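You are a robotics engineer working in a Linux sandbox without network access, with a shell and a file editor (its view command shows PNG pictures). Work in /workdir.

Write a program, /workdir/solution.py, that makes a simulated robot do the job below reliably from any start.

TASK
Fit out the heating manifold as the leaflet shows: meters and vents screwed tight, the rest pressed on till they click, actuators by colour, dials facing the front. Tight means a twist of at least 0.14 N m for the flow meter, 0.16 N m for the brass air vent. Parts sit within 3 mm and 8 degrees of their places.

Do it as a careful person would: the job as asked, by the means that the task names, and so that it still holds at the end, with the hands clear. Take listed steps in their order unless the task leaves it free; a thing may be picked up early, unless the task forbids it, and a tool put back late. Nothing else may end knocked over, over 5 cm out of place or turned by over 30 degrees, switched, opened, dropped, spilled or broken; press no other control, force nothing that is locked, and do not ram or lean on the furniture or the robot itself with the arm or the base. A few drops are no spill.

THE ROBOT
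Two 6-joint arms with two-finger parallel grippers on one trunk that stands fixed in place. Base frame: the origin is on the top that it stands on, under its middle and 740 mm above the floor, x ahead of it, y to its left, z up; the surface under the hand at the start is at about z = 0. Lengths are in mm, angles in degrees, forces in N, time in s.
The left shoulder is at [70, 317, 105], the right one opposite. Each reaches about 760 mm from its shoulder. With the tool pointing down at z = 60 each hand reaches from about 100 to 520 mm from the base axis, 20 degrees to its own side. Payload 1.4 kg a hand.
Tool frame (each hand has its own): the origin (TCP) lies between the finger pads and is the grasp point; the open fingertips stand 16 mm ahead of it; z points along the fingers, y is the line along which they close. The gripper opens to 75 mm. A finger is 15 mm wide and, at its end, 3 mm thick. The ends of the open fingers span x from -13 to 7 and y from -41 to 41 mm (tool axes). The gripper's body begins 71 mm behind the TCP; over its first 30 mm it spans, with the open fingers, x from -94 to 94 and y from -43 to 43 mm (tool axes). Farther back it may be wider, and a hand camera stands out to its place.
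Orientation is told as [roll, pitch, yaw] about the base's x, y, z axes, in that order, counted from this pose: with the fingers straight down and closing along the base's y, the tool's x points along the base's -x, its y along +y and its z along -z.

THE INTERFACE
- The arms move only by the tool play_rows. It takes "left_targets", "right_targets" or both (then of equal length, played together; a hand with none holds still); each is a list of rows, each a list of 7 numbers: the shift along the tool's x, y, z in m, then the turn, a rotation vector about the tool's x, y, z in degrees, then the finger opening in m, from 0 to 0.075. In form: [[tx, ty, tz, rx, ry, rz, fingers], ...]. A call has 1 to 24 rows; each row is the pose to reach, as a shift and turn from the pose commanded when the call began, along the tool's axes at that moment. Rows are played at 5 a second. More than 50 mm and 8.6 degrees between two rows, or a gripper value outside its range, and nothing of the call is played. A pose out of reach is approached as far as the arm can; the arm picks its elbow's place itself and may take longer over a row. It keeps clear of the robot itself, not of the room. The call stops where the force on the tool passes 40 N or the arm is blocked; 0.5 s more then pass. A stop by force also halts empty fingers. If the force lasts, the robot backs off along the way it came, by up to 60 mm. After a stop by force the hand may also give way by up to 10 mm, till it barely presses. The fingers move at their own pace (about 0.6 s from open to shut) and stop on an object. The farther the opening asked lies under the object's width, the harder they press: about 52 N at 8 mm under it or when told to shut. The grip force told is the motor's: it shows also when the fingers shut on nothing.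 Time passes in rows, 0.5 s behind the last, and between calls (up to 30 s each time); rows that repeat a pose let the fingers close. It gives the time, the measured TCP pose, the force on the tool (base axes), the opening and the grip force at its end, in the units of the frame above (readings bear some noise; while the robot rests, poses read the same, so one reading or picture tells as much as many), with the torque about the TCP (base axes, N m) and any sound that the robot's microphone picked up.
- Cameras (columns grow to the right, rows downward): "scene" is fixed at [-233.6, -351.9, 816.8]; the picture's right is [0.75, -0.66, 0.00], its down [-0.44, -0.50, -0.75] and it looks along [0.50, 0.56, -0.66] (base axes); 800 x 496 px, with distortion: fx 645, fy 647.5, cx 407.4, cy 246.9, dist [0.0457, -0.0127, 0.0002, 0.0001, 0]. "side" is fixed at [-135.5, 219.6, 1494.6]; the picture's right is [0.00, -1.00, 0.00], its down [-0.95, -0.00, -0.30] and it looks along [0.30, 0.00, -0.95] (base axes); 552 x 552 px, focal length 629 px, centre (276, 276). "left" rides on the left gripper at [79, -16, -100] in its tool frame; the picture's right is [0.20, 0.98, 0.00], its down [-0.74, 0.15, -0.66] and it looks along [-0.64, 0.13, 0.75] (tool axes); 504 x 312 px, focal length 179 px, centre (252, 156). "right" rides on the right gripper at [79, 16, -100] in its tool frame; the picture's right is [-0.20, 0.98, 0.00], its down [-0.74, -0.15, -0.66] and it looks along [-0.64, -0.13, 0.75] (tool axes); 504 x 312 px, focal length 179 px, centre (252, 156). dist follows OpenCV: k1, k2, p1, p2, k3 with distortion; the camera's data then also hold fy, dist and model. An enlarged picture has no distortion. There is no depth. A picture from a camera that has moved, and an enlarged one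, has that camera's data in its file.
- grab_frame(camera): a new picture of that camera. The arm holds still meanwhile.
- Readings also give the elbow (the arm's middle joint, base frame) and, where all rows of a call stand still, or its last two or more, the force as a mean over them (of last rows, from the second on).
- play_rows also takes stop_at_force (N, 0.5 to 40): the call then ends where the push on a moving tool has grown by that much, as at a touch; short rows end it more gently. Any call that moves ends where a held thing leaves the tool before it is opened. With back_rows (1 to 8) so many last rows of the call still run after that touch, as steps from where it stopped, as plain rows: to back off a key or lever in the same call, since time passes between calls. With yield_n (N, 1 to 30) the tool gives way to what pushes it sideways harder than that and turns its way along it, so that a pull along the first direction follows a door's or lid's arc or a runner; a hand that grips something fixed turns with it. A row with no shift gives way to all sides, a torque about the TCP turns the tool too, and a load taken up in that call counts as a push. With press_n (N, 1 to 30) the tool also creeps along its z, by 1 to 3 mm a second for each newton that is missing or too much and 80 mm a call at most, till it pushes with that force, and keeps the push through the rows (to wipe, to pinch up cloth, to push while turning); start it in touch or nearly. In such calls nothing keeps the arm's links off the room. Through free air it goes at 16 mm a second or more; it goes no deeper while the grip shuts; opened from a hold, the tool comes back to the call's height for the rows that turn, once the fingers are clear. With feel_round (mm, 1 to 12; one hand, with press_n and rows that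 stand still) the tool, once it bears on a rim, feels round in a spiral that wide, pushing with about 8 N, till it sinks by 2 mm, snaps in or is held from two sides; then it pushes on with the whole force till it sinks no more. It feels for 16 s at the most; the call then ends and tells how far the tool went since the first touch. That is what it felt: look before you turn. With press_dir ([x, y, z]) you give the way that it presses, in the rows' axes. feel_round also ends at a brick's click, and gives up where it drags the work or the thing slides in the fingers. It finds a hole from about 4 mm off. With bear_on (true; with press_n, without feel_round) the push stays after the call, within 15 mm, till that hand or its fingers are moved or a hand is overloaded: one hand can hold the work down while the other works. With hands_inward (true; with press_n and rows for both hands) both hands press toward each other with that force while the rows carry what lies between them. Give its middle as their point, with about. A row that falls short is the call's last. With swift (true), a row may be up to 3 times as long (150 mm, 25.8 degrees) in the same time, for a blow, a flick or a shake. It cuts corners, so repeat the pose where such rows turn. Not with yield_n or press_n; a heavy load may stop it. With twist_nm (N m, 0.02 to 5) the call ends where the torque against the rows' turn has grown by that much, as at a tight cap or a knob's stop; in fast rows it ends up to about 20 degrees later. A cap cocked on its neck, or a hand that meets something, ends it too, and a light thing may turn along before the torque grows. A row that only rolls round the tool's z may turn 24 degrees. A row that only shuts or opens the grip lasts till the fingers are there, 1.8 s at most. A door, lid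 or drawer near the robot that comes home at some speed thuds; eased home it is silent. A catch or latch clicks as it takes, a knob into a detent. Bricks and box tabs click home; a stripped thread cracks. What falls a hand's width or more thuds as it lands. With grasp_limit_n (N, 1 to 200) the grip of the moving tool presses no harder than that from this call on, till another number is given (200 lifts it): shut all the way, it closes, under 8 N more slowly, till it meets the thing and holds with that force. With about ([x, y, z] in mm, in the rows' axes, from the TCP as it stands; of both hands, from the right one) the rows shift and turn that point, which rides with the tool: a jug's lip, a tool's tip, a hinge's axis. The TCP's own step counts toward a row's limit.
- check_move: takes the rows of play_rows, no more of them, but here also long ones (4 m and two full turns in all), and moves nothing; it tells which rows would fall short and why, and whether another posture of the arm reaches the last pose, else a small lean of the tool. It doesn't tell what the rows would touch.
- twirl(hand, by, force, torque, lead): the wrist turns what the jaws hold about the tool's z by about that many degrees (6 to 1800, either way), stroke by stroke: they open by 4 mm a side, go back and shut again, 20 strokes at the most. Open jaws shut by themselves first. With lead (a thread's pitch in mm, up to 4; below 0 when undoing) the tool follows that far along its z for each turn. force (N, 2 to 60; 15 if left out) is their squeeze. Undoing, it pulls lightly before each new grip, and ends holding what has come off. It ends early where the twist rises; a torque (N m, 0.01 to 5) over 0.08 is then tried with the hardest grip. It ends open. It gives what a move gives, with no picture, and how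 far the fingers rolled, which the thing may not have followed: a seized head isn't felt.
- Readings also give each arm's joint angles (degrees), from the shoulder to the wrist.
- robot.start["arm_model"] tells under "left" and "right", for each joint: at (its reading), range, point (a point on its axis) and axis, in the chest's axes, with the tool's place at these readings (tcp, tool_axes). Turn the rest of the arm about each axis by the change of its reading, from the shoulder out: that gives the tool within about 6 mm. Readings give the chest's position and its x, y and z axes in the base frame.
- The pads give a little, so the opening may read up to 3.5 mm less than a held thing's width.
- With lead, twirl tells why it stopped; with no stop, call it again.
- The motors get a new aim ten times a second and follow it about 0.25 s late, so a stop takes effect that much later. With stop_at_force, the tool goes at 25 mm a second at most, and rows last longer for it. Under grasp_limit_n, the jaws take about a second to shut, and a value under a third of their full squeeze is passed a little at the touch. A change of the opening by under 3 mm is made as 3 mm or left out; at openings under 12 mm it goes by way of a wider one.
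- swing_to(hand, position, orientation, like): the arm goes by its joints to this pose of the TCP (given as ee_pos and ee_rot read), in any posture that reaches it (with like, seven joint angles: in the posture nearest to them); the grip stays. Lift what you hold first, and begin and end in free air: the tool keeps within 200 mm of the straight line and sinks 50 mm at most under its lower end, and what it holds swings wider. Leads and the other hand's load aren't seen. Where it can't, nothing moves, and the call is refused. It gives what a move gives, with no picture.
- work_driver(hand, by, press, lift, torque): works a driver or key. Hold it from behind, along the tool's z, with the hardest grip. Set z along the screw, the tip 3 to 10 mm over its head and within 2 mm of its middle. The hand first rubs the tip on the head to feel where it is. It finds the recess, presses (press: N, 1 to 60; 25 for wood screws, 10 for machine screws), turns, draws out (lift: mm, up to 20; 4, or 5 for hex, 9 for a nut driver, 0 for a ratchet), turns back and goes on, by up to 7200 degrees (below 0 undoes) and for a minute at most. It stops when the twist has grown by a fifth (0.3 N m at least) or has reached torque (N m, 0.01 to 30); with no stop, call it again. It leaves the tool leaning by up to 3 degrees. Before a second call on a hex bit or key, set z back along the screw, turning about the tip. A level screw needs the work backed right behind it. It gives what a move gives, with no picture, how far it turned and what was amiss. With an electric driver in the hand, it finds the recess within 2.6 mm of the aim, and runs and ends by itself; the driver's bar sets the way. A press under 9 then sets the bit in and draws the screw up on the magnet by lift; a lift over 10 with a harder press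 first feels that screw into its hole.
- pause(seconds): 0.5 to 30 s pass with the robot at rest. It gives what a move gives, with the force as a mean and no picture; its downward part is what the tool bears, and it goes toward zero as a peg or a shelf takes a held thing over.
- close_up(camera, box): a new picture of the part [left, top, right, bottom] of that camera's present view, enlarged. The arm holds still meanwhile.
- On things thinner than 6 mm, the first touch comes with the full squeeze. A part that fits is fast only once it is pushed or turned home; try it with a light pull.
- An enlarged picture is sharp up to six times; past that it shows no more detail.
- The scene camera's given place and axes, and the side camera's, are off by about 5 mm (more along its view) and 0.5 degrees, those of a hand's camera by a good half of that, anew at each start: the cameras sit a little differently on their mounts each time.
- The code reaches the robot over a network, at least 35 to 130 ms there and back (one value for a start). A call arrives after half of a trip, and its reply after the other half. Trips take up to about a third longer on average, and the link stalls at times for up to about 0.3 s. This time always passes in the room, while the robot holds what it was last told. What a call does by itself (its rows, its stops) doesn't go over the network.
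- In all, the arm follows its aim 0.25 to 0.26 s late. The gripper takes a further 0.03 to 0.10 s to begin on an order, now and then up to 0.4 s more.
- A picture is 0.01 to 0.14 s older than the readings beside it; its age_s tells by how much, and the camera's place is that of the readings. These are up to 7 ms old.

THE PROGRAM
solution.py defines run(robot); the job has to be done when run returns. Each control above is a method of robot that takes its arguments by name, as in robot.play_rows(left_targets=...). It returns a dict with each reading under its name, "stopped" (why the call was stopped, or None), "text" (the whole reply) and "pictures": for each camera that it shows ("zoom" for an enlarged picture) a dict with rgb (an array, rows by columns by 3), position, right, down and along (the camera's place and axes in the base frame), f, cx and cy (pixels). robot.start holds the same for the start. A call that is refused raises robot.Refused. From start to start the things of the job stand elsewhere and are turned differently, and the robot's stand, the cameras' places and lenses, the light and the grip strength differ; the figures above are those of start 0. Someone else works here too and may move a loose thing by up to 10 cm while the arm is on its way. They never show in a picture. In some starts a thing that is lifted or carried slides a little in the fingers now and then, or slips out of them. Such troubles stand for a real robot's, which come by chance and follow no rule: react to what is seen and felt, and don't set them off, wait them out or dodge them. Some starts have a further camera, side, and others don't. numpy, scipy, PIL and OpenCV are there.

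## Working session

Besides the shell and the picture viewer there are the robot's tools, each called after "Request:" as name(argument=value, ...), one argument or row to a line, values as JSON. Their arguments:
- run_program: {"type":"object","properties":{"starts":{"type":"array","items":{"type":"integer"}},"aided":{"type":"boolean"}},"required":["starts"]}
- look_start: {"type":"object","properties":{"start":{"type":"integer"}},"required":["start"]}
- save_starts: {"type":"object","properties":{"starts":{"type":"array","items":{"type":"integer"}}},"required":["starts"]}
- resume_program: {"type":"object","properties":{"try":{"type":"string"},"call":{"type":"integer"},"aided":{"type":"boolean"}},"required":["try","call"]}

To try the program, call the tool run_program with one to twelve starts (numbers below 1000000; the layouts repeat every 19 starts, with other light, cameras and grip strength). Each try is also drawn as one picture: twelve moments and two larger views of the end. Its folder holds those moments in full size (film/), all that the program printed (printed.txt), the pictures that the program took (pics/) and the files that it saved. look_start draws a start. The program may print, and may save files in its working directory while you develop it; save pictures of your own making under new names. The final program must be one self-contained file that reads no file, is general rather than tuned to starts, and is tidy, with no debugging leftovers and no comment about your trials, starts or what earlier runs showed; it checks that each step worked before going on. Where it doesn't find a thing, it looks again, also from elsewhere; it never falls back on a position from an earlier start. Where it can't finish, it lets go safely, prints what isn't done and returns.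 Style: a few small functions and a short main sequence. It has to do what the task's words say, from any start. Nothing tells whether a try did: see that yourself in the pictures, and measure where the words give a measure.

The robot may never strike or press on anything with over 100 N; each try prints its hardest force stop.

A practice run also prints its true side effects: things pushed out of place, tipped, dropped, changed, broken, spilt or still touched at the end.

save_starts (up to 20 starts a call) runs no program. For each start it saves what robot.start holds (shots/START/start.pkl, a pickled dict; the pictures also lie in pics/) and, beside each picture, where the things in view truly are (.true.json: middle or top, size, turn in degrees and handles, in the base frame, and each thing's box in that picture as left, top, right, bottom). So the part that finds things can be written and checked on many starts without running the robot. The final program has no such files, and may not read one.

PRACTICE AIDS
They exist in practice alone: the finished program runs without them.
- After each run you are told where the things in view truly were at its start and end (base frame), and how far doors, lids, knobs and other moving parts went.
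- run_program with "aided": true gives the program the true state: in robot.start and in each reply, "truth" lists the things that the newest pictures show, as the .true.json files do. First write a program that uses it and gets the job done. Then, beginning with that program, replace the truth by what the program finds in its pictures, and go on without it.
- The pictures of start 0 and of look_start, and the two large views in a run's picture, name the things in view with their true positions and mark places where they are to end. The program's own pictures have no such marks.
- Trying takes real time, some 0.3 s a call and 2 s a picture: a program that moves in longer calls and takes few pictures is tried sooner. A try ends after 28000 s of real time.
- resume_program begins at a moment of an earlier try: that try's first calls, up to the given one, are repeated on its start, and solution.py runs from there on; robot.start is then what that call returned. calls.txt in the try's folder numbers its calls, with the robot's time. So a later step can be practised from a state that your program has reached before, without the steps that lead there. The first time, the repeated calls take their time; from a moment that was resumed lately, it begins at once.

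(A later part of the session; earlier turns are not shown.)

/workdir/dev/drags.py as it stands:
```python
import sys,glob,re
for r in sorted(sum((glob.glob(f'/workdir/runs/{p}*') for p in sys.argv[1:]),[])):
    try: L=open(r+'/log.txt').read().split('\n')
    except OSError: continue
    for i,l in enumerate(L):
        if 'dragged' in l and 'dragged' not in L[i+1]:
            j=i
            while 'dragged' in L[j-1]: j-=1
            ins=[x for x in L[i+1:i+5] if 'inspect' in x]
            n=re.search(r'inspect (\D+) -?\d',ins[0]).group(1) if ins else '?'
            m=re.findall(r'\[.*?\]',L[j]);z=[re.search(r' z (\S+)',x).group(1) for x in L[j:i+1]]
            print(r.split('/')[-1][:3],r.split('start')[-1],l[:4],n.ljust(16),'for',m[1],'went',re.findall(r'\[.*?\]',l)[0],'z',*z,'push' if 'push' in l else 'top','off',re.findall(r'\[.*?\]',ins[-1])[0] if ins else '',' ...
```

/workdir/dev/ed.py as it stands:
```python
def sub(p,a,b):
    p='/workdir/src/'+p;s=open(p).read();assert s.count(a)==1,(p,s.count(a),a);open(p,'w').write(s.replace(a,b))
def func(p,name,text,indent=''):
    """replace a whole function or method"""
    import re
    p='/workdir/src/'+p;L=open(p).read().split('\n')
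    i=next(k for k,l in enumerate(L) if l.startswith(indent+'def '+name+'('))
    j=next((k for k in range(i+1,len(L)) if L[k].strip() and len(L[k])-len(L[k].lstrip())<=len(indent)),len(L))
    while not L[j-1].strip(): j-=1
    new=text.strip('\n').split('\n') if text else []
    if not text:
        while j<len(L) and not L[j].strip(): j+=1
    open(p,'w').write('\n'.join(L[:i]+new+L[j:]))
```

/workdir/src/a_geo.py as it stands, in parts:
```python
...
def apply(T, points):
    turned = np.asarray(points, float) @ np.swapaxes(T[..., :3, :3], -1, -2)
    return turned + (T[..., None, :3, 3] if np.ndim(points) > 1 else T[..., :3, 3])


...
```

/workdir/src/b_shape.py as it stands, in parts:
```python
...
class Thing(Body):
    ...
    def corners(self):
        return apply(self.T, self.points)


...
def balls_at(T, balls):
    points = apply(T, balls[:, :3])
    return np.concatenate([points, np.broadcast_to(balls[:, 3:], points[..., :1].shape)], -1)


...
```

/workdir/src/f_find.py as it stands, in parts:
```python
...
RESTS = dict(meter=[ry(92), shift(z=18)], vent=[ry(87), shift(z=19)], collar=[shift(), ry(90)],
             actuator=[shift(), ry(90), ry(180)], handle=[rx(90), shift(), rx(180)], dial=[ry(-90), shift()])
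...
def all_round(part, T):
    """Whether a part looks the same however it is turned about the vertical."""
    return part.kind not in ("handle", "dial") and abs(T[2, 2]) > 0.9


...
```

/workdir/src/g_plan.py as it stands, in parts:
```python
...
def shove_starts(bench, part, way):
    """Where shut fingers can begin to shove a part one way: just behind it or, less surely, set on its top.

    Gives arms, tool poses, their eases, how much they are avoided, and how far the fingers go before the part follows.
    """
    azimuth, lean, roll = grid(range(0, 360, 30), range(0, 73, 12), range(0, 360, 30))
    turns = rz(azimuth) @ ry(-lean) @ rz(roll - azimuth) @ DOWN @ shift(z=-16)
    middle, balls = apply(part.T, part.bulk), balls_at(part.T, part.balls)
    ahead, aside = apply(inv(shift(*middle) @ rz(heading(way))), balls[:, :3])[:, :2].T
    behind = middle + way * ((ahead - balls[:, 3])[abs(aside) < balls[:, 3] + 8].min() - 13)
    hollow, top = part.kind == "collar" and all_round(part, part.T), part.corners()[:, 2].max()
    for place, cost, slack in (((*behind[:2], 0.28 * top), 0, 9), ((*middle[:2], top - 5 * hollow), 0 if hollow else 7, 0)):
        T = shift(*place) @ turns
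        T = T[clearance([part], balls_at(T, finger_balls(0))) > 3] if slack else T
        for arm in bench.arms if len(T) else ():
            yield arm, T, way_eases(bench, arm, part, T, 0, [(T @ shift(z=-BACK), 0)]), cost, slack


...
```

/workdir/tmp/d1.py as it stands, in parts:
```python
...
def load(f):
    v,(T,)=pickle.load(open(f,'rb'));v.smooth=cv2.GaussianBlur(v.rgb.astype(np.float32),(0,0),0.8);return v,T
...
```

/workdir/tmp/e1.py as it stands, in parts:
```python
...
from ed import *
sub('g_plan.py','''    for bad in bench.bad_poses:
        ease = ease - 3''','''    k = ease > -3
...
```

```bash
cd /workdir; ls runs | cut -c1-3 | uniq | tr '\n' ' '; python dev/drags.py 0 | grep collar | cut -c1-200; grep -n "def cast" -A22 src/*.py | cut -c1-170; df -h /workdir | tail -1
```

```text
002 003 004 005 006 007 008 009 010 011 012 013 014 015 016 017 018 019 020 021 022 023 024 025 026 027 028 029 030 031 032 033 034 035 036 037 038 039 040 041 042 043 044 045 046 047 048 049 050 051 052 053 054 055 056 057 058 059 060 061 062 063 064 065 066 067 068 069 043 19  565 collar           for [32.9 12.   0. ] went [30.5 12.5 -4.3] z -11.05 top off [-7.7 -7.5  0.9] 
043 19  579 collar           for [17.5 30.3  0. ] went [18.3 27.6 -5.2] z -11.83 top off [ -4.2 -10.6  -0.6] 
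043 19  595 collar           for [-61.1 -22.2   0. ] went [-70.4 -33.5 -19. ] z -16.43 top off [13.7  2.4 -0. ] 
043 19  609 collar           for [35.  0.  0.] went [30.9 -0.7 -4. ] z -10.99 top off [ 15.9 -10.3  -1.5] 
043 19  623 collar           for [26.8 22.5  0. ] went [25.2 21.4 -4.2] z -8.63 top off [ -2.2 -11.2   0.1] 
043 19  637 collar           for [26.8 22.5  0. ] went [25.3 20.9 -4. ] z -11.19 top off [ 11.5 -12.6   0. ] 
043 19  651 collar           for [-32.5 -56.3   0. ] went [-31.4 -57.2  -8.4] z -15.48 top off [-13.6  -9.8   0.3] 
043 19  665 collar           for [ 6.1 34.5  0. ] went [ 7.1 31.3 -4.5] z -11.44 top off [ 0.5  0.4 -0.1] 
043 19  679 collar           for [26.8 22.5  0. ] went [23.7 22.8 -5. ] z -13.59 top off [11.7 -7.  -0.3] 
043 19  693 collar           for [-32.9  12.    0. ] went [-30.3  10.8  -6. ] z -12.44 top off [ 6.1 -2.1 -0. ] 
043 19  707 collar           for [35.  0.  0.] went [34.3 -2.7 -4. ] z -12.48 top off [ 11.4 -12.7  -0. ] 
043 19  721 collar           for [-61.1 -22.2   0. ] went [-60.1 -24.3 -10.1] z -17.41 top off [-0.9  0.1 -0.3] 
043 19  736 collar           for [35.  0.  0.] went [33.9 -0.9 -6.1] z -12.31 top off [-2.8  2.2 -0. ] 
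043 19  751 collar           for [26.8 22.5  0. ] went [26.3 20.7 -3.6] z -9.54 top off [ 9.2 -8.5  0. ] 
043 19  765 collar           for [-61.1 -22.2   0. ] went [-61.3 -23.1  -9.2] z -16.27 top off [-0.1  0.5  0.3] 
043 19  781 collar           for [35.  0.  0.] went [34.7 -2.1 -3.7] z -11.64 top off [-2.4 -2.2  0. ] 
043 19  795 collar           for [26.8 22.5  0. ] went [25.8 21.3 -5.4] z -12.35 top off [11.1 -9.5 -0. ] 
043 19  811 collar           for [-61.1 -22.2   0. ] went [-60.  -23.1  -9.7] z -16.18 top off [1.9 0.1 0. ] 
043 19  825 collar           for [35.  0.  0.] went [34.1 -1.  -4.9] z -11.77 top off [-6.  -6.1 -0. ] 
043 19  839 collar           for [26.8 22.5  0. ] went [25.5 22.3 -4.9] z -11.70 top off [10.9 -7.  -0.1] 
043 19  853 collar           for [-61.1 -22.2   0. ] went [-59.5 -23.6  -9.4] z -16.95 top off [ 1.9  0.  -0.1] 
043 19  867 collar           for [35.  0.  0.] went [33.6 -0.9 -5.2] z -12.78 top off [6.5 0.4 0.2] 
043 19  881 collar           for [17.5 30.3  0. ] went [18.9 27.7 -4.9] z -10.26 top off [  2.7 -11.3   0.1] 
043 19  895 collar           for [-61.1 -22.2   0. ] went [-58.8 -25.   -9.1] z -15.39 top off [-3.9  2.5  0. ] 
043 19  909 collar           for [35.  0.  0.] went [33.  -0.8 -4.9] z -12.71 top off [-0.5  0.1 -0.1] 
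043 19  923 collar           for [26.8 22.5  0. ] went [25.4 20.9 -4.7] z -11.79 top off [ 11.4 -12.    0.1] 
043 19  937 collar           for [-61.1 -22.2   0. ] went [-60.5 -24.3 -10. ] z -15.90 top off [-2.2  2.2 -0.1] 
043 19  953 collar           for [35.  0.  0.] went [32.6 -0.6 -6.3] z -11.95 top off [ 6.2 -1.6 -0. ] 
043 19  967 collar           for [26.8 22.5  0. ] went [24.7 20.5 -4.2] z -11.82 top off [12.  -6.1 -0.1] 
043 19  981 collar           for [-61.1 -22.2   0. ] went [-59.5 -24.4  -9.7] z -16.83 top off [-0.   0.2  0. ] 
043 19  995 collar           for [35.  0.  0.] went [33.4 -0.8 -4.3] z -12.32 top off [-4.3 -2.2 -0. ] 
043 19 1011 collar           for [26.8 22.5  0. ] went [23.3 22.  -4.8] z -11.74 top off [-0.2  8.5  0.1] 
043 19 1025 collar           for [-49.8 -41.8   0. ] went [-47.8 -45.1  -8.2] z -15.32 top off [  5.8 -12.2   0.3] 
043 19 1039 collar           for [26.8 22.5  0. ] went [25.2 21.9 -4.4] z -11.30 top off [ 0.1 -0.1 -0. ] 
043 19 1053 collar           for [-32.5 -56.3   0. ] went [-34.  -57.2  -6.6] z -11.16 top off [11.9 14.8  0.1] 
043 19 1067 collar           for [-6.1 34.5  0. ] went [-5.6 30.  -4.1] z -11.84 top off [-10.    8.5   0. ] 
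043 19 1081 collar           for [35.  0.  0.] went [31.   0.6 -5.1] z -12.00 top off [ -5.2 -10.2   0.1] 
043 19 1095 collar           for [ 6.1 34.5  0. ] went [ 7.4 31.7 -4.5] z -10.16 top off [ 8.2  2.  -0.1] 
043 19 1109 collar           for [26.8 22.5  0. ] went [23.3 20.5 -5.2] z -11.97 top off [ 0.9 -0.3 -0.1] 
043 19 1123 collar           for [-49.8 -41.8   0. ] went [-46.4 -44.7  -7.5] z -15.53 top off [ 5.1  0.4 -0.1] 
043 19 1137 collar           for [26.8 22.5  0. ] went [24.8 21.2 -3.9] z -11.19 top off [5.9 0.1 0.1] 
043 19 1151 collar           for [26.8 22.5  0. ] went [24.8 21.2 -4.1] z -10.85 top off [11.9 -5.3  0.1] 
043 19 1165 collar           for [-49.8 -41.8   0. ] went [-47.1 -44.3  -7.9] z -15.06 top off [ 12.4 -13.   -0. ] 
043 19 1179 collar           for [26.8 22.5  0. ] went [24.3 21.2 -4.2] z -11.87 top off [-0.4  0.2  0.1] 
043 19 1193 collar           for [17.5 30.3  0. ] went [17.5 27.8 -4.6] z -11.80 top off [  4.8 -12.    0.1] 
043 19 1209 collar           for [-49.8 -41.8   0. ] went [-48.7 -44.   -7.9] z -15.16 top off [ 8.6  0.1 -0.1] 
043 19 1224 collar           for [32.9 12.   0. ] went [28.8 11.6 -5.1] z -11.48 top off [ 4.4 -0.6 -0.2] 
043 19 1239 collar           for [17.5 30.3  0. ] went [17.5 26.5 -4.5] z -12.63 top off [-0.2 -0.3 -0. ] 
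043 19 1254 collar           for [26.8 22.5  0. ] went [26.  20.7 -5.1] z -11.57 top off [ 12.1 -11.4   0.2] 
043 19 1268 collar           for [-61.1 -22.2   0. ] went [-60.9 -22.7 -10.2] z -16.19 top off [-4.1  2.  -0.1] 
043 19 1283 collar           for [35.  0.  0.] went [34.6 -2.2 -3.8] z -12.55 top off [ 13.  -12.8   0. ] 
043 19 1298 collar           for [26.8 22.5  0. ] went [24.1 23.9 -5.5] z -12.01 top off [  4.9 -13.8  -0. ] 
043 19 1312 collar           for [-61.1 -22.2   0. ] went [-60.5 -24.6  -8.5] z -17.07 top off [-5.4 -0.2  0.2] 
043 19 1327 collar           for [35.  0.  0.] went [34.2 -1.2 -5.2] z -11.13 top off [ 4.6 -2.1 -0.2] 
043 19 1342 collar           for [26.8 22.5  0. ] went [24.3 21.9 -5. ] z -10.63 top off [  7.7 -12.6  -0.1] 
043 19 1356 collar           for [-61.1 -22.2   0. ] went [-58.9 -25.5  -9.5] z -16.45 top off [-0.4 -0.  -0.2] 
043 19 1370 collar           for [32.9 12.   0. ] went [30.5 11.  -6.1] z -12.33 top off [-2.4  0.4  0. ] 
043 19 1384 collar           for [26.8 22.5  0. ] went [25.4 21.1 -5.3] z -12.93 top off [ 11.8 -11.2   0.1] 
043 19 1398 collar           for [-32.5 -56.3   0. ] went [-34.  -57.8  -8.6] z -14.35 top off [2.3 0.2 0.1] 
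043 19 1412 collar           for [ 6.1 34.5  0. ] went [ 7.9 30.2 -4.1] z -11.03 top off [-1.8  2.1 -0. ] 
043 19 1428 collar           for [26.8 22.5  0. ] went [25.6 19.7 -4.5] z -12.18 top off [ 11.7 -11.   -0.2] 
043 19 1442 collar           for [-17.5  30.3   0. ] went [-16.1  26.6  -5.7] z -12.27 top off [-5.4 -2.2 -0.2] 
043 19 1456 collar           for [-49.8 -41.8   0. ] went [-49.8 -45.  -10.3] z -16.26 top off [-4.1 -0.4 -0.2] 
043 19 1470 collar           for [35.  0.  0.] went [32.4 -1.2 -5.2] z -12.50 top off [ 4.6 -0.2 -0.1] 
043 19 1484 collar           for [26.8 22.5  0. ] went [25.5 20.2 -4.3] z -11.88 top off [12.4 -6.8 -0.2] 
043 19 1498 collar           for [-61.1 -22.2   0. ] went [-62.5 -23.8 -10.3] z -17.95 top off [-0.1  0.5  0.1] 
043 19 1512 collar           for [35.  0.  0.] went [32.2 -1.6 -4.5] z -11.42 top off [-0.5  0.3 -0.2] 
043 19 1526 collar           for [26.8 22.5  0. ] went [23.5 22.5 -4.4] z -10.49 top off [ 4.2 -6.5 -0.4] 
043 19 1540 collar           for [-49.8 -41.8   0. ] went [-48.7 -45.2  -8.9] z -16.00 top off [ 7.6 -2.1 -0. ] 
043 19 1555 collar           for [32.9 12.   0. ] went [28.6 12.  -4. ] z -11.06 top off [ 5.2 -1.5  0.1] 
043 19 1569 collar           for [26.8 22.5  0. ] went [25.3 20.3 -4.3] z -11.50 top off [11.6 -8.5 -0.1] 
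043 19 1583 collar           for [-61.1 -22.2   0. ] went [-61.1 -25.   -8.8] z -15.95 top off [ 0.2 -0.1 -0. ] 
043 19 1597 collar           for [35.  0.  0.] went [31.7  0.2 -5. ] z -11.96 top off [-0.5 -0.6  0.1] 
043 19 1611 collar           for [17.5 30.3  0. ] went [16.8 27.8 -5. ] z -9.89 top off [-6.8 -2.8 -0.1] 
043 19 1625 collar           for [-32.5 -56.3   0. ] went [-32.2 -57.8  -8.2] z -15.23 top off [ -0.9 -13.3   0.1] 
043 19 1639 collar           for [17.5 30.3  0. ] went [16.7 27.7 -6.4] z -11.97 top off [-0.7 -0.   0.1] 
043 19 1653 collar           for [17.5 30.3  0. ] went [17.4 28.6 -4.7] z -8.69 top off [-8.1  5.8  0. ] 
043 19 1667 collar           for [26.8 22.5  0. ] went [25.3 21.2 -5. ] z -10.92 top off [11.4 -7.9 -0. ] 
043 19 1681 collar           for [-49.8 -41.8   0. ] went [-49.6 -45.1 -10. ] z -15.64 top off [-0.7  0.1  0.1] 
043 19 1695 collar           for [26.8 22.5  0. ] went [24.6 22.3 -4.5] z -11.74 top off [-8.3  3.8  0. ] 
043 19 1709 collar           for [26.8 22.5  0. ] went [23.8 20.2 -4.5] z -11.61 top off [  1.9 -10.9  -0.1] 
043 19 1723 collar           for [-61.1 -22.2   0. ] went [-61.3 -23.9 -11.1] z -17.69 top off [-0.5 -0.2 -0.1] 
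043 19 1737 collar           for [35.  0.  0.] went [31.5  2.3 -3.8] z -11.17 top off [-2.5  0.   0.1] 
043 19 1751 collar           for [26.8 22.5  0. ] went [23.9 22.3 -5. ] z -11.47 top off [ 12.9 -11.3   0. ] 
043 19 1765 collar           for [-32.5 -56.3   0. ] went [-32.6 -58.3  -8.1] z -15.08 top off [ 4.1  2.2 -0.1] 
043 19 1779 collar           for [ 6.1 34.5  0. ] went [ 7.  30.4 -5. ] z -12.27 top off [-0.1 -0.7 -0.1] 
043 19 1795 collar           for [26.8 22.5  0. ] went [25.5 21.4 -3.7] z -12.04 top off [ 11.4 -10.   -0.2] 
043 19 1809 collar           for [-61.1 -22.2   0. ] went [-60.5 -23.7  -8.7] z -16.17 top off [-6.5 -1.8  0.2] 
043 19 1823 collar           for [35.  0.  0.] went [32.5 -0.4 -4.7] z -11.31 top off [-3.9  0.1  0.1] 
043 19 1837 collar           for [26.8 22.5  0. ] went [24.1 23.4 -4.9] z -11.63 top off [10.9  4.8  0.5] 
043 19 1851 collar           for [-61.1 -22.2   0. ] went [-61.7 -25.3 -11. ] z -17.51 top off [-2.1  0.   0. ] 
043 19 1865 collar           for [35.  0.  0.] went [32.1  0.2 -4. ] z -11.58 top off [-2.   1.5 -0.2] 
043 19 1879 collar           for [26.8 22.5  0. ] went [24.4 22.2 -5.6] z -12.58 top off [ 0.3  7.9 -0. ] 
043 19 1893 collar           for [-61.1 -22.2   0. ] went [-59.6 -24.7  -9.7] z -15.84 top off [-0.2  0.5  0. ] 
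043 19 1907 collar           for [35.  0.  0.] went [30.7 -0.2 -5. ] z -11.43 top off [-3.4  1.6  1. ] 
043 20  478 collar           for [-11.3  64.    0. ] went [-14.3  59.6  -4. ] z -10.72 top off [ 5.7 -1.8 -0.1] 
043 20  490 collar           for [35.  0.  0.] went [31.5 -4.  -3.1] z -7.37 top off [ 5.7 -2.3 -0.3] 
043 20  504 collar           for [26.8 22.5  0. ] went [22.8 17.3 -4.4] z -11.94 top off [9.1 0.2 0.2] 
043 20  518 collar           for [17.5 30.3  0. ] went [14.4 27.2 -3.4] z -10.68 top off [-2.6  0.7  0. ] 
043 20  532 collar           for [-32.5  56.3   0. ] went [-32.6  52.9  -5.4] z -12.35 top off [ 0.5 -0.9  0. ] 
043 20  547 collar           for [ 6.1 34.5  0. ] went [ 6.  31.5 -5.2] z -13.07 top off [-4.  -1.9 -0.1] 
043 20  561 collar           for [-17.5  30.3   0. ] went [-18.5  28.1  -5.6] z -12.15 top off [ 4.5 -0.1 -0.1] 
043 20  576 collar           for [35.  0.  0.] went [32.3 -3.  -5.1] z -10.88 top off [ 3.7 -1.9 -0.2] 
043 20  588 collar           for [35.  0.  0.] went [31.9 -2.7 -3.9] z -5.99 top off [-0.8  0.2  0.1] 
043 20  602 collar           for [35.  0.  0.] went [33.6 -1.9 -5.4] z -12.00 top off [-3.4  0.5 -0. ] 
043 20  616 collar           for [35.  0.  0.] went [33.5 -0.4 -4.3] z -8.96 top off [-0.5  2.1 -0.1] 
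043 20  632 collar           for [35.  0.  0.] went [34.8 -2.1 -4.2] z -11.20 top off [ 5.4 -2.4  0.1] 
043 20  648 collar           for [-35.   0.   0.] went [-32.5  -1.1  -9.7] z -14.47 top off [-2.8 -4.6 -0.4] 
043 20  662 collar           for [35.  0.  0.] went [33.7 -0.4 -4. ] z -11.77 top off [ 3.8 -4.3 -0. ] 
043 20  676 collar           for [-35.   0.   0.] went [-33.5  -4.4 -11.2] z -16.90 top off [-1.5 -2.4 -0.1] 
043 20  690 collar           for [32.9 12.   0. ] went [30.8 10.2 -3.8] z -10.54 top off [11.7  2.7  0.1] 
043 20  704 collar           for [-65.   0.   0.] went [-66.6  -1.2  -9.7] z -17.02 top off [ 5.6 -0.9  0.1] 
043 20  718 collar           for [35.  0.  0.] went [31.3 -1.  -4.4] z -11.76 top off [ 1.5 -2.   0. ] 
043 20  732 collar           for [35.  0.  0.] went [33.7 -4.3 -4.9] z -11.79 top off [-6.2 -5.9 -0.1] 
043 20  746 collar           for [-65.   0.   0.] went [-65.3  -2.4 -10. ] z -16.24 top off [-3.8 -0.6 -0.2] 
043 20  760 collar           for [-6.1 34.5  0. ] went [-4.4 31.  -4.7] z -10.99 top off [-5.8 -1.6  0. ] 
043 20  775 collar           for [35.  0.  0.] went [34.2 -1.9 -5. ] z -12.09 top off [  6.5 -10.8  -0.2] 
043 20  792 collar           for [35.  0.  0.] went [31.7 -0.5 -5.8] z -11.63 top off [ 4.2  5.7 -0.1] 
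043 20  808 collar           for [-61.1 -22.2   0. ] went [-60.  -25.   -9.8] z -16.88 top off [-5.4  0.1 -0.1] 
043 20  822 collar           for [35.  0.  0.] went [32.2 -2.  -4.2] z -10.95 top off [-0.2 -0.3  0.1] 
043 20  836 collar           for [35.  0.  0.] went [34.  -3.  -4.4] z -10.65 top off [ 4.  -5.8 -0.1] 
043 20  850 collar           for [-61.1  22.2   0. ] went [-59.   21.9  -5.3] z -13.44 top off [1.4 0.8 0.2] 
043 20  864 collar           for [35.  0.  0.] went [32.3  1.  -4.4] z -12.33 top off [-6.7 -1.3  0.1] 
043 20  878 collar           for [35.  0.  0.] went [34.9 -2.3 -5.4] z -11.75 top off [ -1.8 -11.3   0.1] 
043 20  892 collar           for [-65.   0.   0.] went [-65.8  -2.4 -11.4] z -17.55 top off [-3.9  2.5  0.1] 
043 20  906 collar           for [35.  0.  0.] went [33.  -2.6 -5.1] z -11.81 top off [ 3.6 -2.1  0. ] 
043 20  922 collar           for [35.  0.  0.] went [34.  -0.1 -4.5] z -11.51 top off [ -2.9 -12.6  -0. ] 
043 20  936 collar           for [-65.   0.   0.] went [-61.9  -2.   -9.7] z -16.81 top off [7.4 2.1 0.2] 
043 20  950 collar           for [35.  0.  0.] went [32.5 -1.2 -4.1] z -11.43 top off [-0.6  0.2 -0.2] 
043 20  965 collar           for [35.  0.  0.] went [32.6 -1.3 -4.1] z -12.18 top off [-5.4 -6.2 -0.2] 
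043 20  979 collar           for [-65.   0.   0.] went [-62.1  -0.3  -8.9] z -15.30 top off [ 3.8 -0.4 -0.1] 
043 20  993 collar           for [35.  0.  0.] went [33.2 -1.2 -5.5] z -12.95 top off [-3.9  0.2 -0.1] 
043 20 1008 collar           for [35.  0.  0.] went [34.9 -1.3 -4.5] z -11.32 top off [-11.9  -7.7   0.1] 
043 20 1022 collar           for [-65.   0.   0.] went [-64.7  -2.6 -11.8] z -18.38 top off [ 0.6 -0.1 -0. ] 
043 20 1036 collar           for [35.  0.  0.] went [33.3 -2.5 -5.3] z -11.93 top off [ -3.5 -13.4  -0. ] 
043 20 1050 collar           for [35.  0.  0.] went [36.1 -2.  -3.6] z -11.28 top off [ 1.4 -0.  -0. ] 
043 20 1064 collar           for [32.9 12.   0. ] went [31.5 10.1 -5.7] z -12.80 top off [7.5 0.7 0.1] 
< truncated lines 138-219 >
...98 collar           for [35.  0.  0.] went [31.3  4.7 -3.8] z -10.28 top off [ 4.8  2.1 -0.1] 
043 22 1712 collar           for [-35.   0.   0.] went [-33.9   1.9  -2.5] z -9.27 top off [-4.  -0.6  0. ] 
043 22 1728 collar           for [35.  0.  0.] went [30.1  5.1 -4.9] z -11.71 top off [8.8 4.  0.2] 
043 22 1742 collar           for [-32.9 -12.    0. ] went [-32.1  -7.2  -2.1] z -7.47 top off [-2.2  0.6 -0.1] 
043 22 1756 collar           for [35.  0.  0.] went [31.4  4.2 -4.5] z -11.58 top off [9.2 1.7 0. ] 
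043 22 1770 collar           for [-32.9 -12.    0. ] went [-32.5  -6.7  -3.8] z -10.50 top off [-1.7 -0.3 -0. ] 
043 22 1786 collar           for [35.  0.  0.] went [31.9  5.5 -2. ] z -9.73 top off [11.2  1.9  0. ] 
043 22 1802 collar           for [-35.   0.   0.] went [-34.8  -0.6  -2.2] z -9.13 top off [ 1.8  0.1 -0. ] 
043 22 1818 collar           for [35.  0.  0.] went [30.6  4.  -4.6] z -10.21 top off [ 2.7 -2.1  0.1] 
043 22 1832 collar           for [-32.9 -12.    0. ] went [-33.1  -7.9  -2.2] z -9.20 top off [4.4 0.2 0. ] 
043 22 1846 collar           for [35.  0.  0.] went [31.9  3.1 -2.9] z -10.44 top off [4.2 0.1 0. ] 
043 22 1862 collar           for [-35.   0.   0.] went [-34.6  -0.2  -2.7] z -8.16 top off [-3.9  0.   0.1] 
043 22 1876 collar           for [35.  0.  0.] went [32.2  3.3 -3.4] z -10.75 top off [ 6.3 -3.9  0. ] 
043 22 1892 collar           for [-32.9 -12.    0. ] went [-31.9  -8.3  -3.6] z -10.23 top off [-3.7  2.5 -0. ] 
043 22 1906 collar           for [35.  0.  0.] went [30.7  4.4 -3.2] z -10.45 top off [ 8.5 -5.6 -0. ] 
043 22 1922 collar           for [35.  0.  0.] went [32.5  4.7 -3.6] z -9.81 top off [ 3.3  0.3 -0.1] 
043 22 1936 collar           for [-32.9 -12.    0. ] went [-31.2  -9.6  -1.1] z -7.95 top off [ 6.3 -2.2  0. ] 
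043 22 1950 collar           for [35.  0.  0.] went [32.2  3.2 -4.4] z -10.98 top off [ 2.2 -0.3 -0. ] 
043 22 1964 collar           for [-32.9 -12.    0. ] went [-33.1  -9.6  -2. ] z -10.22 top off [ 7.2 -3.9  0.1] 
043 22 1978 collar           for [35.  0.  0.] went [31.1  4.9 -3.8] z -10.43 top off [ 2.   0.5 -0.1] 
043 22 1992 collar           for [-35.   0.   0.] went [-34.    0.1  -3.8] z -9.92 top off [10.7 -0.2  0.1] 
043 22 2008 collar           for [35.  0.  0.] went [31.   4.7 -3.7] z -9.81 top off [ 6.2 -0.5  0.1] 
043 22 2022 collar           for [-35.   0.   0.] went [-33.1  -1.6  -2.5] z -9.44 top off [-8.9  1.8 -0.1] 
043 22 2038 collar           for [35.  0.  0.] went [31.   4.4 -3.9] z -10.69 top off [ 8.1 -2.  -0. ] 
043 22 2052 collar           for [-35.   0.   0.] went [-34.1  -0.2  -2.9] z -9.88 top off [-0.5 -0.1  0.1] 
043 22 2068 collar           for [35.  0.  0.] went [32.   5.8 -4. ] z -9.41 top off [-3.8 -0.4  0.1] 
043 22 2084 collar           for [-32.9 -12.    0. ] went [-30.6 -10.6  -3.2] z -9.08 top off [-2.5  0.4 -0. ] 
043 22 2098 collar           for [35.  0.  0.] went [29.8  5.1 -3.5] z -10.43 top off [-3.4  2.1 -0. ] 
043 22 2114 collar           for [-35.   0.   0.] went [-33.8  -0.1  -3.1] z -9.11 top off [ 0.   0.5 -0. ] 
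043 22 2128 collar           for [35.  0.  0.] went [31.5  2.6 -4.3] z -10.45 top off [-1.8 -0.2  0. ] 
043 22 2144 collar           for [-32.9 -12.    0. ] went [-33.  -10.3  -2.7] z -9.53 top off [-2.2  0.5 -0.2] 
043 22 2158 collar           for [35.  0.  0.] went [32.3  4.2 -4.5] z -11.61 top off [-0.8  2.6 -0.1] 
043 22 2176 collar           for [-35.   0.   0.] went [-32.6   0.7  -3.2] z -9.14 top off [-1.4  0.1 -0. ] 
043 22 2192 collar           for [35.  0.  0.] went [30.2  4.2 -2.9] z -10.84 top off [ 1.4 -0.1 -0. ] 
043 22 2206 collar           for [-35.   0.   0.] went [-33.3   0.2  -3.9] z -9.88 top off [ 1.8 -0.6  0.1] 
043 22 2220 collar           for [35.  0.  0.] went [31.6  5.4 -3.3] z -11.21 top off [ 2.6 -0.5  0.1] 
043 22 2236 collar           for [-32.9 -12.    0. ] went [-33.8  -9.4  -1.6] z -7.96 top off [ 3.5 -0.1 -0. ] 
043 22 2252 collar           for [35.  0.  0.] went [31.3  3.4 -4.2] z -9.83 top off [5.7 1.6 0.1] 
043 22 2266 collar           for [-35.   0.   0.] went [-34.5   0.4  -2.4] z -9.62 top off [-3.2 -2.  -0. ] 
043 22 2282 collar           for [35.  0.  0.] went [31.   5.7 -3.3] z -9.95 top off [ 1.2 -0.3  0.1] 
043 22 2298 collar           for [-32.9 -12.    0. ] went [-32.9  -7.9  -1.9] z -7.54 top off [-1.6 -0.1 -0. ] 
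043 22 2312 collar           for [35.  0.  0.] went [31.8  4.1 -3.5] z -9.84 top off [-0.1 -0.4  1.9] 
043 23  706 collar           for [32.9 12.   0. ] went [30.2 11.2 -4. ] z -11.56 top off [-10.6   1.7   1.5] 
043 23  720 collar           for [-61.1  22.2   0. ] went [-61.1  20.9  -3.4] z -9.79 top off [16.1 -2.3  0.3] 
043 23  734 collar           for [35.  0.  0.] went [32.9  1.6 -3.2] z -8.49 top off [-9.7 -4.5  0.8] 
043 23  746 collar           for [35.  0.  0.] went [32.9  0.8 -4.4] z -5.99 top off [-10.3  -7.2  -0.1] 
043 23  761 collar           for [-32.9  12.    0. ] went [-33.4  10.8 -10.5] z -16.95 top off [ -4.6 -11.4  -0. ] 
043 23  775 collar           for [35.  0.  0.] went [32.5 -0.  -4.4] z -11.73 top off [-1.6 -2.1  0. ] 
043 23  790 collar           for [ 6.1 34.5  0. ] went [ 4.7 30.5 -5.3] z -12.46 top off [-5.6  4.   0. ] 
043 23  804 collar           for [-6.1 34.5  0. ] went [-9.2 32.7 -4.1] z -10.59 top off [-0.6  0.2  0.1] 
043 23  819 collar           for [-26.8  22.5   0. ] went [-28.1  20.2 -12.5] z -18.05 top off [-5.4 -1.9  0. ] 
043 23  834 collar           for [-11.3 -64.    0. ] went [-13.9 -65.  -10.6] z -17.22 top off [ 3.4  1.7 -0.1] 
043 23  849 collar           for [35.  0.  0.] went [31.4  1.8 -4.7] z -6.38 top off [ 2.6 -0.2 -0.1] 
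043 23  863 collar           for [-35.   0.   0.] went [-35.3  -2.9  -9.9] z -13.73 top off [-6.8  7.8  0. ] 
043 23  877 collar           for [35.  0.  0.] went [31.3  2.1 -4.8] z -8.60 top off [ 6.2 -0.3 -0.1] 
043 23  893 collar           for [-32.9 -12.    0. ] went [-34.4 -13.1 -10.9] z -13.41 top off [  4.6 -13.4   0.1] 
043 23  908 collar           for [35.  0.  0.] went [32.7  0.4 -4.4] z -8.33 top off [-11.1 -10.1   0.5] 
043 23  920 collar           for [-61.1 -22.2   0. ] went [-62.8 -22.2  -7.6] z -11.04 top off [ 7.7 -0.6 -0.7] 
043 23  934 collar           for [35.  0.  0.] went [33.   1.2 -4.9] z -11.72 top off [ 10.3 -16.4   0.4] 
043 23  948 collar           for [35.  0.  0.] went [32.9  1.2 -4.3] z -9.84 top off [-15.1 -14.    1. ] 
043 23  962 collar           for [-65.   0.   0.] went [-65.   -2.2  -5.2] z -8.85 top off [-2.4  2.5 -0.1] 
043 23  976 collar           for [35.  0.  0.] went [32.3  1.5 -4.1] z -11.15 top off [ 10.5 -11.3   0.8] 
043 23  988 collar           for [35.  0.  0.] went [33.1  1.  -3.7] z -5.95 top off [-12.4 -14.    0.5] 
043 23 1002 collar           for [-65.   0.   0.] went [-66.7  -2.1  -9.4] z -13.54 top off [-2.9  3.2 -0.2] 
043 23 1014 collar           for [35.  0.  0.] went [32.2  1.5 -3.9] z -7.06 top off [  4.9 -13.4   0.4] 
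043 23 1028 collar           for [35.  0.  0.] went [32.1  1.4 -4.5] z -12.06 top off [-12.1  -7.8  -0.1] 
043 23 1043 collar           for [35.  0.  0.] went [33.1 -1.6 -5.4] z -11.96 top off [ 1.8  0.5 -0.1] 
043 23 1058 collar           for [-6.1 34.5  0. ] went [-7.3 34.3 -2.3] z -9.73 top off [ 8.4 -1.9  0.1] 
043 23 1072 collar           for [-6.1 34.5  0. ] went [-8.3 32.5 -4. ] z -11.78 top off [-2.1  0.1  0. ] 
043 23 1087 collar           for [-17.5  30.3   0. ] went [-16.7  30.2  -1.5] z -9.70 top off [-2.   2.4  0.1] 
043 23 1102 collar           for [-6.1 34.5  0. ] went [-7.1 32.8 -4.3] z -11.96 top off [ 4.4 -5.5 -0. ] 
043 23 1116 collar           for [-61.1  22.2   0. ] went [-63.1  23.5  -8.5] z -16.71 top off [-8.6 -2.   0.1] 
043 23 1131 collar           for [35.  0.  0.] went [32.1 -0.9 -4.5] z -11.11 top off [-9.5 -4.1  0.1] 
043 23 1146 collar           for [-65.   0.   0.] went [-64.4  -3.5  -9.6] z -16.17 top off [-0.2  0.4 -0.1] 
043 23 1160 collar           for [35.  0.  0.] went [32.8 -0.2 -4.4] z -12.69 top off [-2.7 -0.2 -0.3] 
043 23 1174 collar           for [35.  0.  0.] went [32.   1.3 -5.3] z -12.56 top off [-8.7 -1.9 -0.1] 
043 23 1188 collar           for [-65.   0.   0.] went [-64.5  -2.3  -9.4] z -15.60 top off [ 9.7  3.4 -0.1] 
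043 23 1202 collar           for [35.  0.  0.] went [31.8 -1.1 -5.7] z -12.87 top off [ 0.7 -0.4  0.1] 
043 23 1216 collar           for [35.  0.  0.] went [31.8 -0.9 -4.6] z -11.31 top off [-7.6 -2.   0.2] 
043 23 1230 collar           for [35.  0.  0.] went [33.1 -1.2 -4.5] z -11.73 top off [-4.1 -2.1 -0. ] 
043 23 1245 collar           for [-65.   0.   0.] went [-64.7  -2.  -10.4] z -17.82 top off [-10.1   3.9  -0.1] 
043 23 1259 collar           for [35.  0.  0.] went [32.1 -1.3 -5.6] z -11.64 top off [-7.7 -0.2  0.1] 
043 23 1274 collar           for [-61.1  22.2   0. ] went [-61.3  18.5 -10.2] z -17.75 top off [ 8.2  2.7 -0.1] 
043 23 1288 collar           for [35.  0.  0.] went [33.2 -0.9 -5.4] z -11.43 top off [-0.6 -2.   0.3] 
043 23 1302 collar           for [35.  0.  0.] went [32.5  1.7 -4.8] z -12.69 top off [-12.3   4.1  -0.1] 
043 23 1316 collar           for [-65.   0.   0.] went [-64.2  -3.2  -9.4] z -17.06 top off [ 7.3  4.3 -0.1] 
043 23 1330 collar           for [35.  0.  0.] went [33.3  0.1 -5.4] z -11.61 top off [-2.8 -0.1 -0.1] 
043 23 1344 collar           for [35.  0.  0.] went [30.6  2.  -5.4] z -13.22 top off [-12.3   6.6  -0.2] 
043 23 1358 collar           for [-65.   0.   0.] went [-65.9  -1.   -9.3] z -16.60 top off [-2.3 -0.1 -0. ] 
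043 23 1372 collar           for [35.  0.  0.] went [33.  -0.7 -4.7] z -11.03 top off [-0.3 -0.7 -0. ] 
043 23 1386 collar           for [35.  0.  0.] went [30.8  2.7 -5.7] z -12.86 top off [-12.   -2.5  -0.1] 
043 23 1400 collar           for [-65.   0.   0.] went [-66.7  -0.6 -10.4] z -17.35 top off [11.3  4.5 -0.2] 
043 23 1414 collar           for [35.  0.  0.] went [32.7 -0.6 -5.6] z -11.37 top off [-2.   0.4  0. ] 
043 23 1428 collar           for [35.  0.  0.] went [31.8  1.7 -4.8] z -11.54 top off [-6.5  4.1 -0.1] 
043 23 1442 collar           for [-65.   0.   0.] went [-68.1   0.8  -8.6] z -14.96 top off [ 2.4 -1.7  0. ] 
043 23 1456 collar           for [35.  0.  0.] went [31.   1.4 -5.8] z -13.18 top off [6.7 8.6 0.4] 
043 23 1470 collar           for [35.  0.  0.] went [32.   0.9 -4.8] z -11.80 top off [-2.4 -0.1 -0.1] 
043 23 1486 collar           for [-65.   0.   0.] went [-66.7   0.7  -8.3] z -15.28 top off [-6.3 -2.1  0. ] 
043 23 1500 collar           for [35.  0.  0.] went [31.5  1.5 -4.4] z -11.65 top off [-12.3   0.2  -0. ] 
043 23 1514 collar           for [35.  0.  0.] went [32.3 -0.2 -6.4] z -12.96 top off [ 0.4 -0.3  0.1] 
043 23 1528 collar           for [-65.   0.   0.] went [-68.2   0.3  -8.5] z -14.70 top off [-2.   0.2  0. ] 
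043 23 1542 collar           for [35.  0.  0.] went [31.  2. -5.] z -12.10 top off [-8.2  2.4  0. ] 
043 23 1556 collar           for [35.  0.  0.] went [32.3 -0.7 -5.9] z -12.76 top off [ 2.  -0.1 -0. ] 
043 23 1570 collar           for [-65.   0.   0.] went [-66.9  -1.1 -10.2] z -17.22 top off [1.  0.4 0. ] 
043 23 1584 collar           for [35.  0.  0.] went [32.8 -0.2 -4.8] z -11.32 top off [-2.9  0.2 -0.1] 
043 23 1598 collar           for [35.  0.  0.] went [31.6  1.8 -6.2] z -12.99 top off [ 8.1 -6.6  0.1] 
043 23 1614 collar           for [-65.   0.   0.] went [-68.3   2.   -8.8] z -15.93 top off [2.3 2.  0.1] 
043 23 1628 collar           for [35.  0.  0.] went [31.4  1.5 -3.6] z -11.74 top off [-0.4  0.6 -0.1] 
043 23 1642 collar           for [35.  0.  0.] went [31.4  1.  -4.8] z -12.49 top off [ 0.8 -0.1  0.2] 
043 23 1656 collar           for [-65.   0.   0.] went [-65.1  -2.   -9.6] z -17.09 top off [-8.3 -1.7 -0.2] 
043 23 1670 collar           for [35.  0.  0.] went [32.7 -0.6 -6.1] z -13.32 top off [-0.3 -0.1 -0.2] 
043 23 1684 collar           for [35.  0.  0.] went [30.8  1.6 -5.7] z -11.48 top off [1.9 2.1 0.1] 
043 23 1698 collar           for [-65.   0.   0.] went [-65.2  -2.3  -8.9] z -16.40 top off [1.5 3.4 1.5] 
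044 21  617 collar           for [ 17.5 -30.3   0. ] went [ 15.5 -23.9  -7.5] z -7.71 top off [ 3.9 -7.4 -0.4] LOST
044 21  728 collar           for [-52.5 -90.9   0. ] went [-53.6 -86.1  -5.4] z -7.20 top off [-1.8 -0.2 -0. ] LOST
044 21  764 collar           for [-11.3 -64.    0. ] went [-12.1 -58.3  -5.5] z -7.50 top off [-0.2 -0.2  0.1] LOST
044 21  801 collar           for [-11.3 -64.    0. ] went [-15.2 -60.6  -6.3] z -8.23 top off [ 6.6 -2.4  0.1] LOST
044 21  837 collar           for [ 11.3 -64.    0. ] went [  7.2 -60.7  -5.2] z -7.09 top off [-0.2 -0.2  0. ] LOST
044 21  876 collar           for [ 17.5 -30.3   0. ] went [ 10.2 -29.2 -19.9] z -16.20 top off [-2.9 14.3  3. ] LOST
044 21  918 collar           for [ 26.8 -22.5   0. ] went [ 22.2 -18.8 -11.2] z -5.62 top off [6.9 0.2 0.1] LOST
064 204  712 collar           for [11.3 64.   0. ] went [  3.2  66.2 -15.1] z -10.38 top off [  2.1 -34.1   4.8] 
064 204  729 collar           for [52.5 90.9  0. ] went [ 44.5  93.1 -12.9] z -12.47 top off [-34.  -44.    4.8] LOST
068 204  713 collar           for [11.3 64.   0. ] went [  7.   55.2 -18.7] z -14.24 top off [  2.2 -25.3   5.2] 
src/c_sight.py:77:def cast(things, eye, points):
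src/c_sight.py-78-    """The first solid on each ray from the eye through the points (or None), and its distance."""
src/c_sight.py-79-    first, depth = np.full(len(points), None), np.full(len(points), np.inf)
src/c_sight.py-80-    directions = unit(points - eye)
src/c_sight.py-81-    for thing in things:
src/c_sight.py-82-        start, rays = apply(inv(thing.T), eye), directions @ thing.T[:3, :3]
src/c_sight.py-83-        near = passes(thing, start, rays)
src/c_sight.py-84-        for solid in thing.solids if len(near) else ():
src/c_sight.py-85-            k = near[passes(solid, start, rays[near])]
src/c_sight.py-86-            if len(k):
src/c_sight.py-87-                rate = rays[k] @ solid.planes[:, :3].T + 1e-12
src/c_sight.py-88-                reach = -(solid.planes[:, :3] @ start + solid.planes[:, 3]) / rate
src/c_sight.py-89-                enter = np.where(rate < 0, reach, 0).max(1)
src/c_sight.py-90-                hit = (enter < np.where(rate >= 0, reach, np.inf).min(1)) & (enter < depth[k])
src/c_sight.py-91-                first[k[hit]], depth[k[hit]] = solid, enter[hit]
src/c_sight.py-92-    return first, depth
src/c_sight.py-93-
src/c_sight.py-94-
src/c_sight.py-95-def silhouette(solid, eye, step):
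src/c_sight.py-96-    """Points along a solid's outline, and their outward normals."""
src/c_sight.py-97-    front, back = (faces @ np.r_[eye, 1] > 0 for faces in solid.edge_faces)
src/c_sight.py-98-    a, b = (solid.points[ends[front != back]] for ends in solid.edge_ends)
src/c_sight.py-99-    lengths = norm(np.cross(b - a, unit(a - eye)), axis=1)
/dev/vda        252G   18G   65G  22% /
```

```bash
cd /workdir; for s in 1 3 7; do echo == $s; grep -n -B12 "does not face" runs/065_start$s/log.txt | grep -E "turn dial|turned|check dial|face|push|snap|rests" | cut -c1-200; done
```

```text
== 1
972- 952   turned [-0.9 -1.6  8.3  0.1 -0.3 48.9]
973- 954   turn dial 48.88 -48.88 683.33 0
978- 964   turned [ 0.1 -0.8 10.9  1.  -1.4  1. ]
979- 965    push 10 [-1.   0.2  8.6] [-0.4, -0.4, 10.9]
980- 966   ! play_rows heard: snap
981- 966    push 17 [-1.  -0.3  2. ] [0.3, 0.2, 17.5]
983- 973   check dial 0.53 [ 0.  -0.8  0.9  0.3 -0.1 -5.7] thought 0.87 print 10.47 eye [-106.    8.  174.]
984: 973 !! SETBACK the dial does not face the front
== 3
1115-1015   turned [ 0.5  0.4  8.4 -0.  -0.6  0.6]
1116-1016    push 10 [-0.   1.4 -0.8] [-1.5, 0.7, 10.4]
1117-1017    push 10 [ 0.4  1.4 -1.1] [0.7, 0.8, 16.6]
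1118-1018    push 17 [-0.7  3.  -3.3] [-0.2, 2.0, 20.6]
1119-1019    push 23 [-1.8  5.1 -9.4] [0.0, 0.3, 25.5]
1121-1027   check dial 0.81 [ 1.2  0.1  1.   0.1 -0.   1.2] thought 0.70 print 0.00 eye [-97.   9. 127.]
1122:1027 !! SETBACK the dial does not face the front
== 7
1162- 879   turn dial 88.78 -88.78 597.33 6
1169- 893   turned [ 3.7  2.2  0.7  0.5 -0.6  0.6]
1170- 895    push 10 [ 1.8  2.9 -5.9] [-0.4, 0.8, 10.8]
1171- 896    push 10 [  2.1   3.4 -12.3] [0.3, 1.0, 13.1]
1173- 904   check dial 0.54 [ 0.4  0.2  2.   0.1  0.7 -2. ] thought 0.61 print 0.00 eye [-93.  20. 170.]
1174: 904 !! SETBACK the dial does not face the front
```

```bash
cd /workdir; python - <<'E'
import sys;sys.path[:0]=['dev']
from ed import *
sub('g_plan.py','''    hollow, top = part.kind == "collar" and all_round(part, part.T), part.corners()[:, 2].max()
    for place, cost, slack in (((*behind[:2], 0.28 * top), 0, 9), ((*middle[:2], top - 5 * hollow), 0 if hollow else 7, 0)):
''','''    top = min(part.corners()[:, 2].max(), (balls[:, 2] + balls[:, 3])[np.hypot(ahead, aside) < 18].max())
    for place, cost, slack in (((*behind[:2], 0.28 * top), 0, 9), ((*middle[:2], top), 7, 0)):
''')
E
python - <<'E'
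import sys;sys.path[:0]=['/workdir/src','/workdir/dev']
from h_work import *
import pickle
b=pickle.load(open('/workdir/runs/065_start1/states/0114_survey.pkl','rb'))
for k in ('collar','actuator','dial','handle','meter','vent'):
    part=[p for p in b.parts if p.kind==k][0]
    out=[]
    for T in RESTS[k]:
        middle, balls = apply(T, part.bulk), balls_at(T, part.balls)
        d=np.hypot(*(balls[:,:2]-middle[:2]).T)
        out.append((round(apply(T,part.points)[:,2].max(),1), round((balls[:, 2] + balls[:, 3])[d<18].max(),1), round(d.min(),1)))
    print(k,out)
E
cat > dev/cfg.py <<'E'
steps=range(18);halt=True
E
rm -rf runs/0[0-5]*/pics runs/06[0-3]*/pics
```

```text
collar [(np.float64(22.0), np.float64(22.0), np.float64(5.2)), (np.float64(16.5), np.float64(16.5), np.float64(0.0))]
actuator [(np.float64(52.0), np.float64(51.5), np.float64(8.2)), (np.float64(21.0), np.float64(21.0), np.float64(4.6)), (np.float64(0.0), np.float64(0.0), np.float64(8.2))]
dial [(np.float64(7.2), np.float64(4.5), np.float64(14.1)), (np.float64(71.0), np.float64(71.0), np.float64(0.0))]
handle [(np.float64(9.0), np.float64(9.0), np.float64(1.0)), (np.float64(23.0), np.float64(17.9), np.float64(1.4)), (np.float64(0.0), np.float64(0.0), np.float64(1.4))]
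meter [(np.float64(12.1), np.float64(10.0), np.float64(7.2)), (np.float64(88.0), np.float64(88.0), np.float64(0.0))]
vent [(np.float64(19.6), np.float64(19.7), np.float64(1.3)), (np.float64(84.0), np.float64(84.0), np.float64(0.0))]
```

```bash
cd /workdir; sed -i 's/\[np.hypot(ahead, aside) < 18\]/[np.hypot(ahead, aside) < 20]/' src/g_plan.py; cp -r src old/src_ctx_1300
```

```text
(no output)
```

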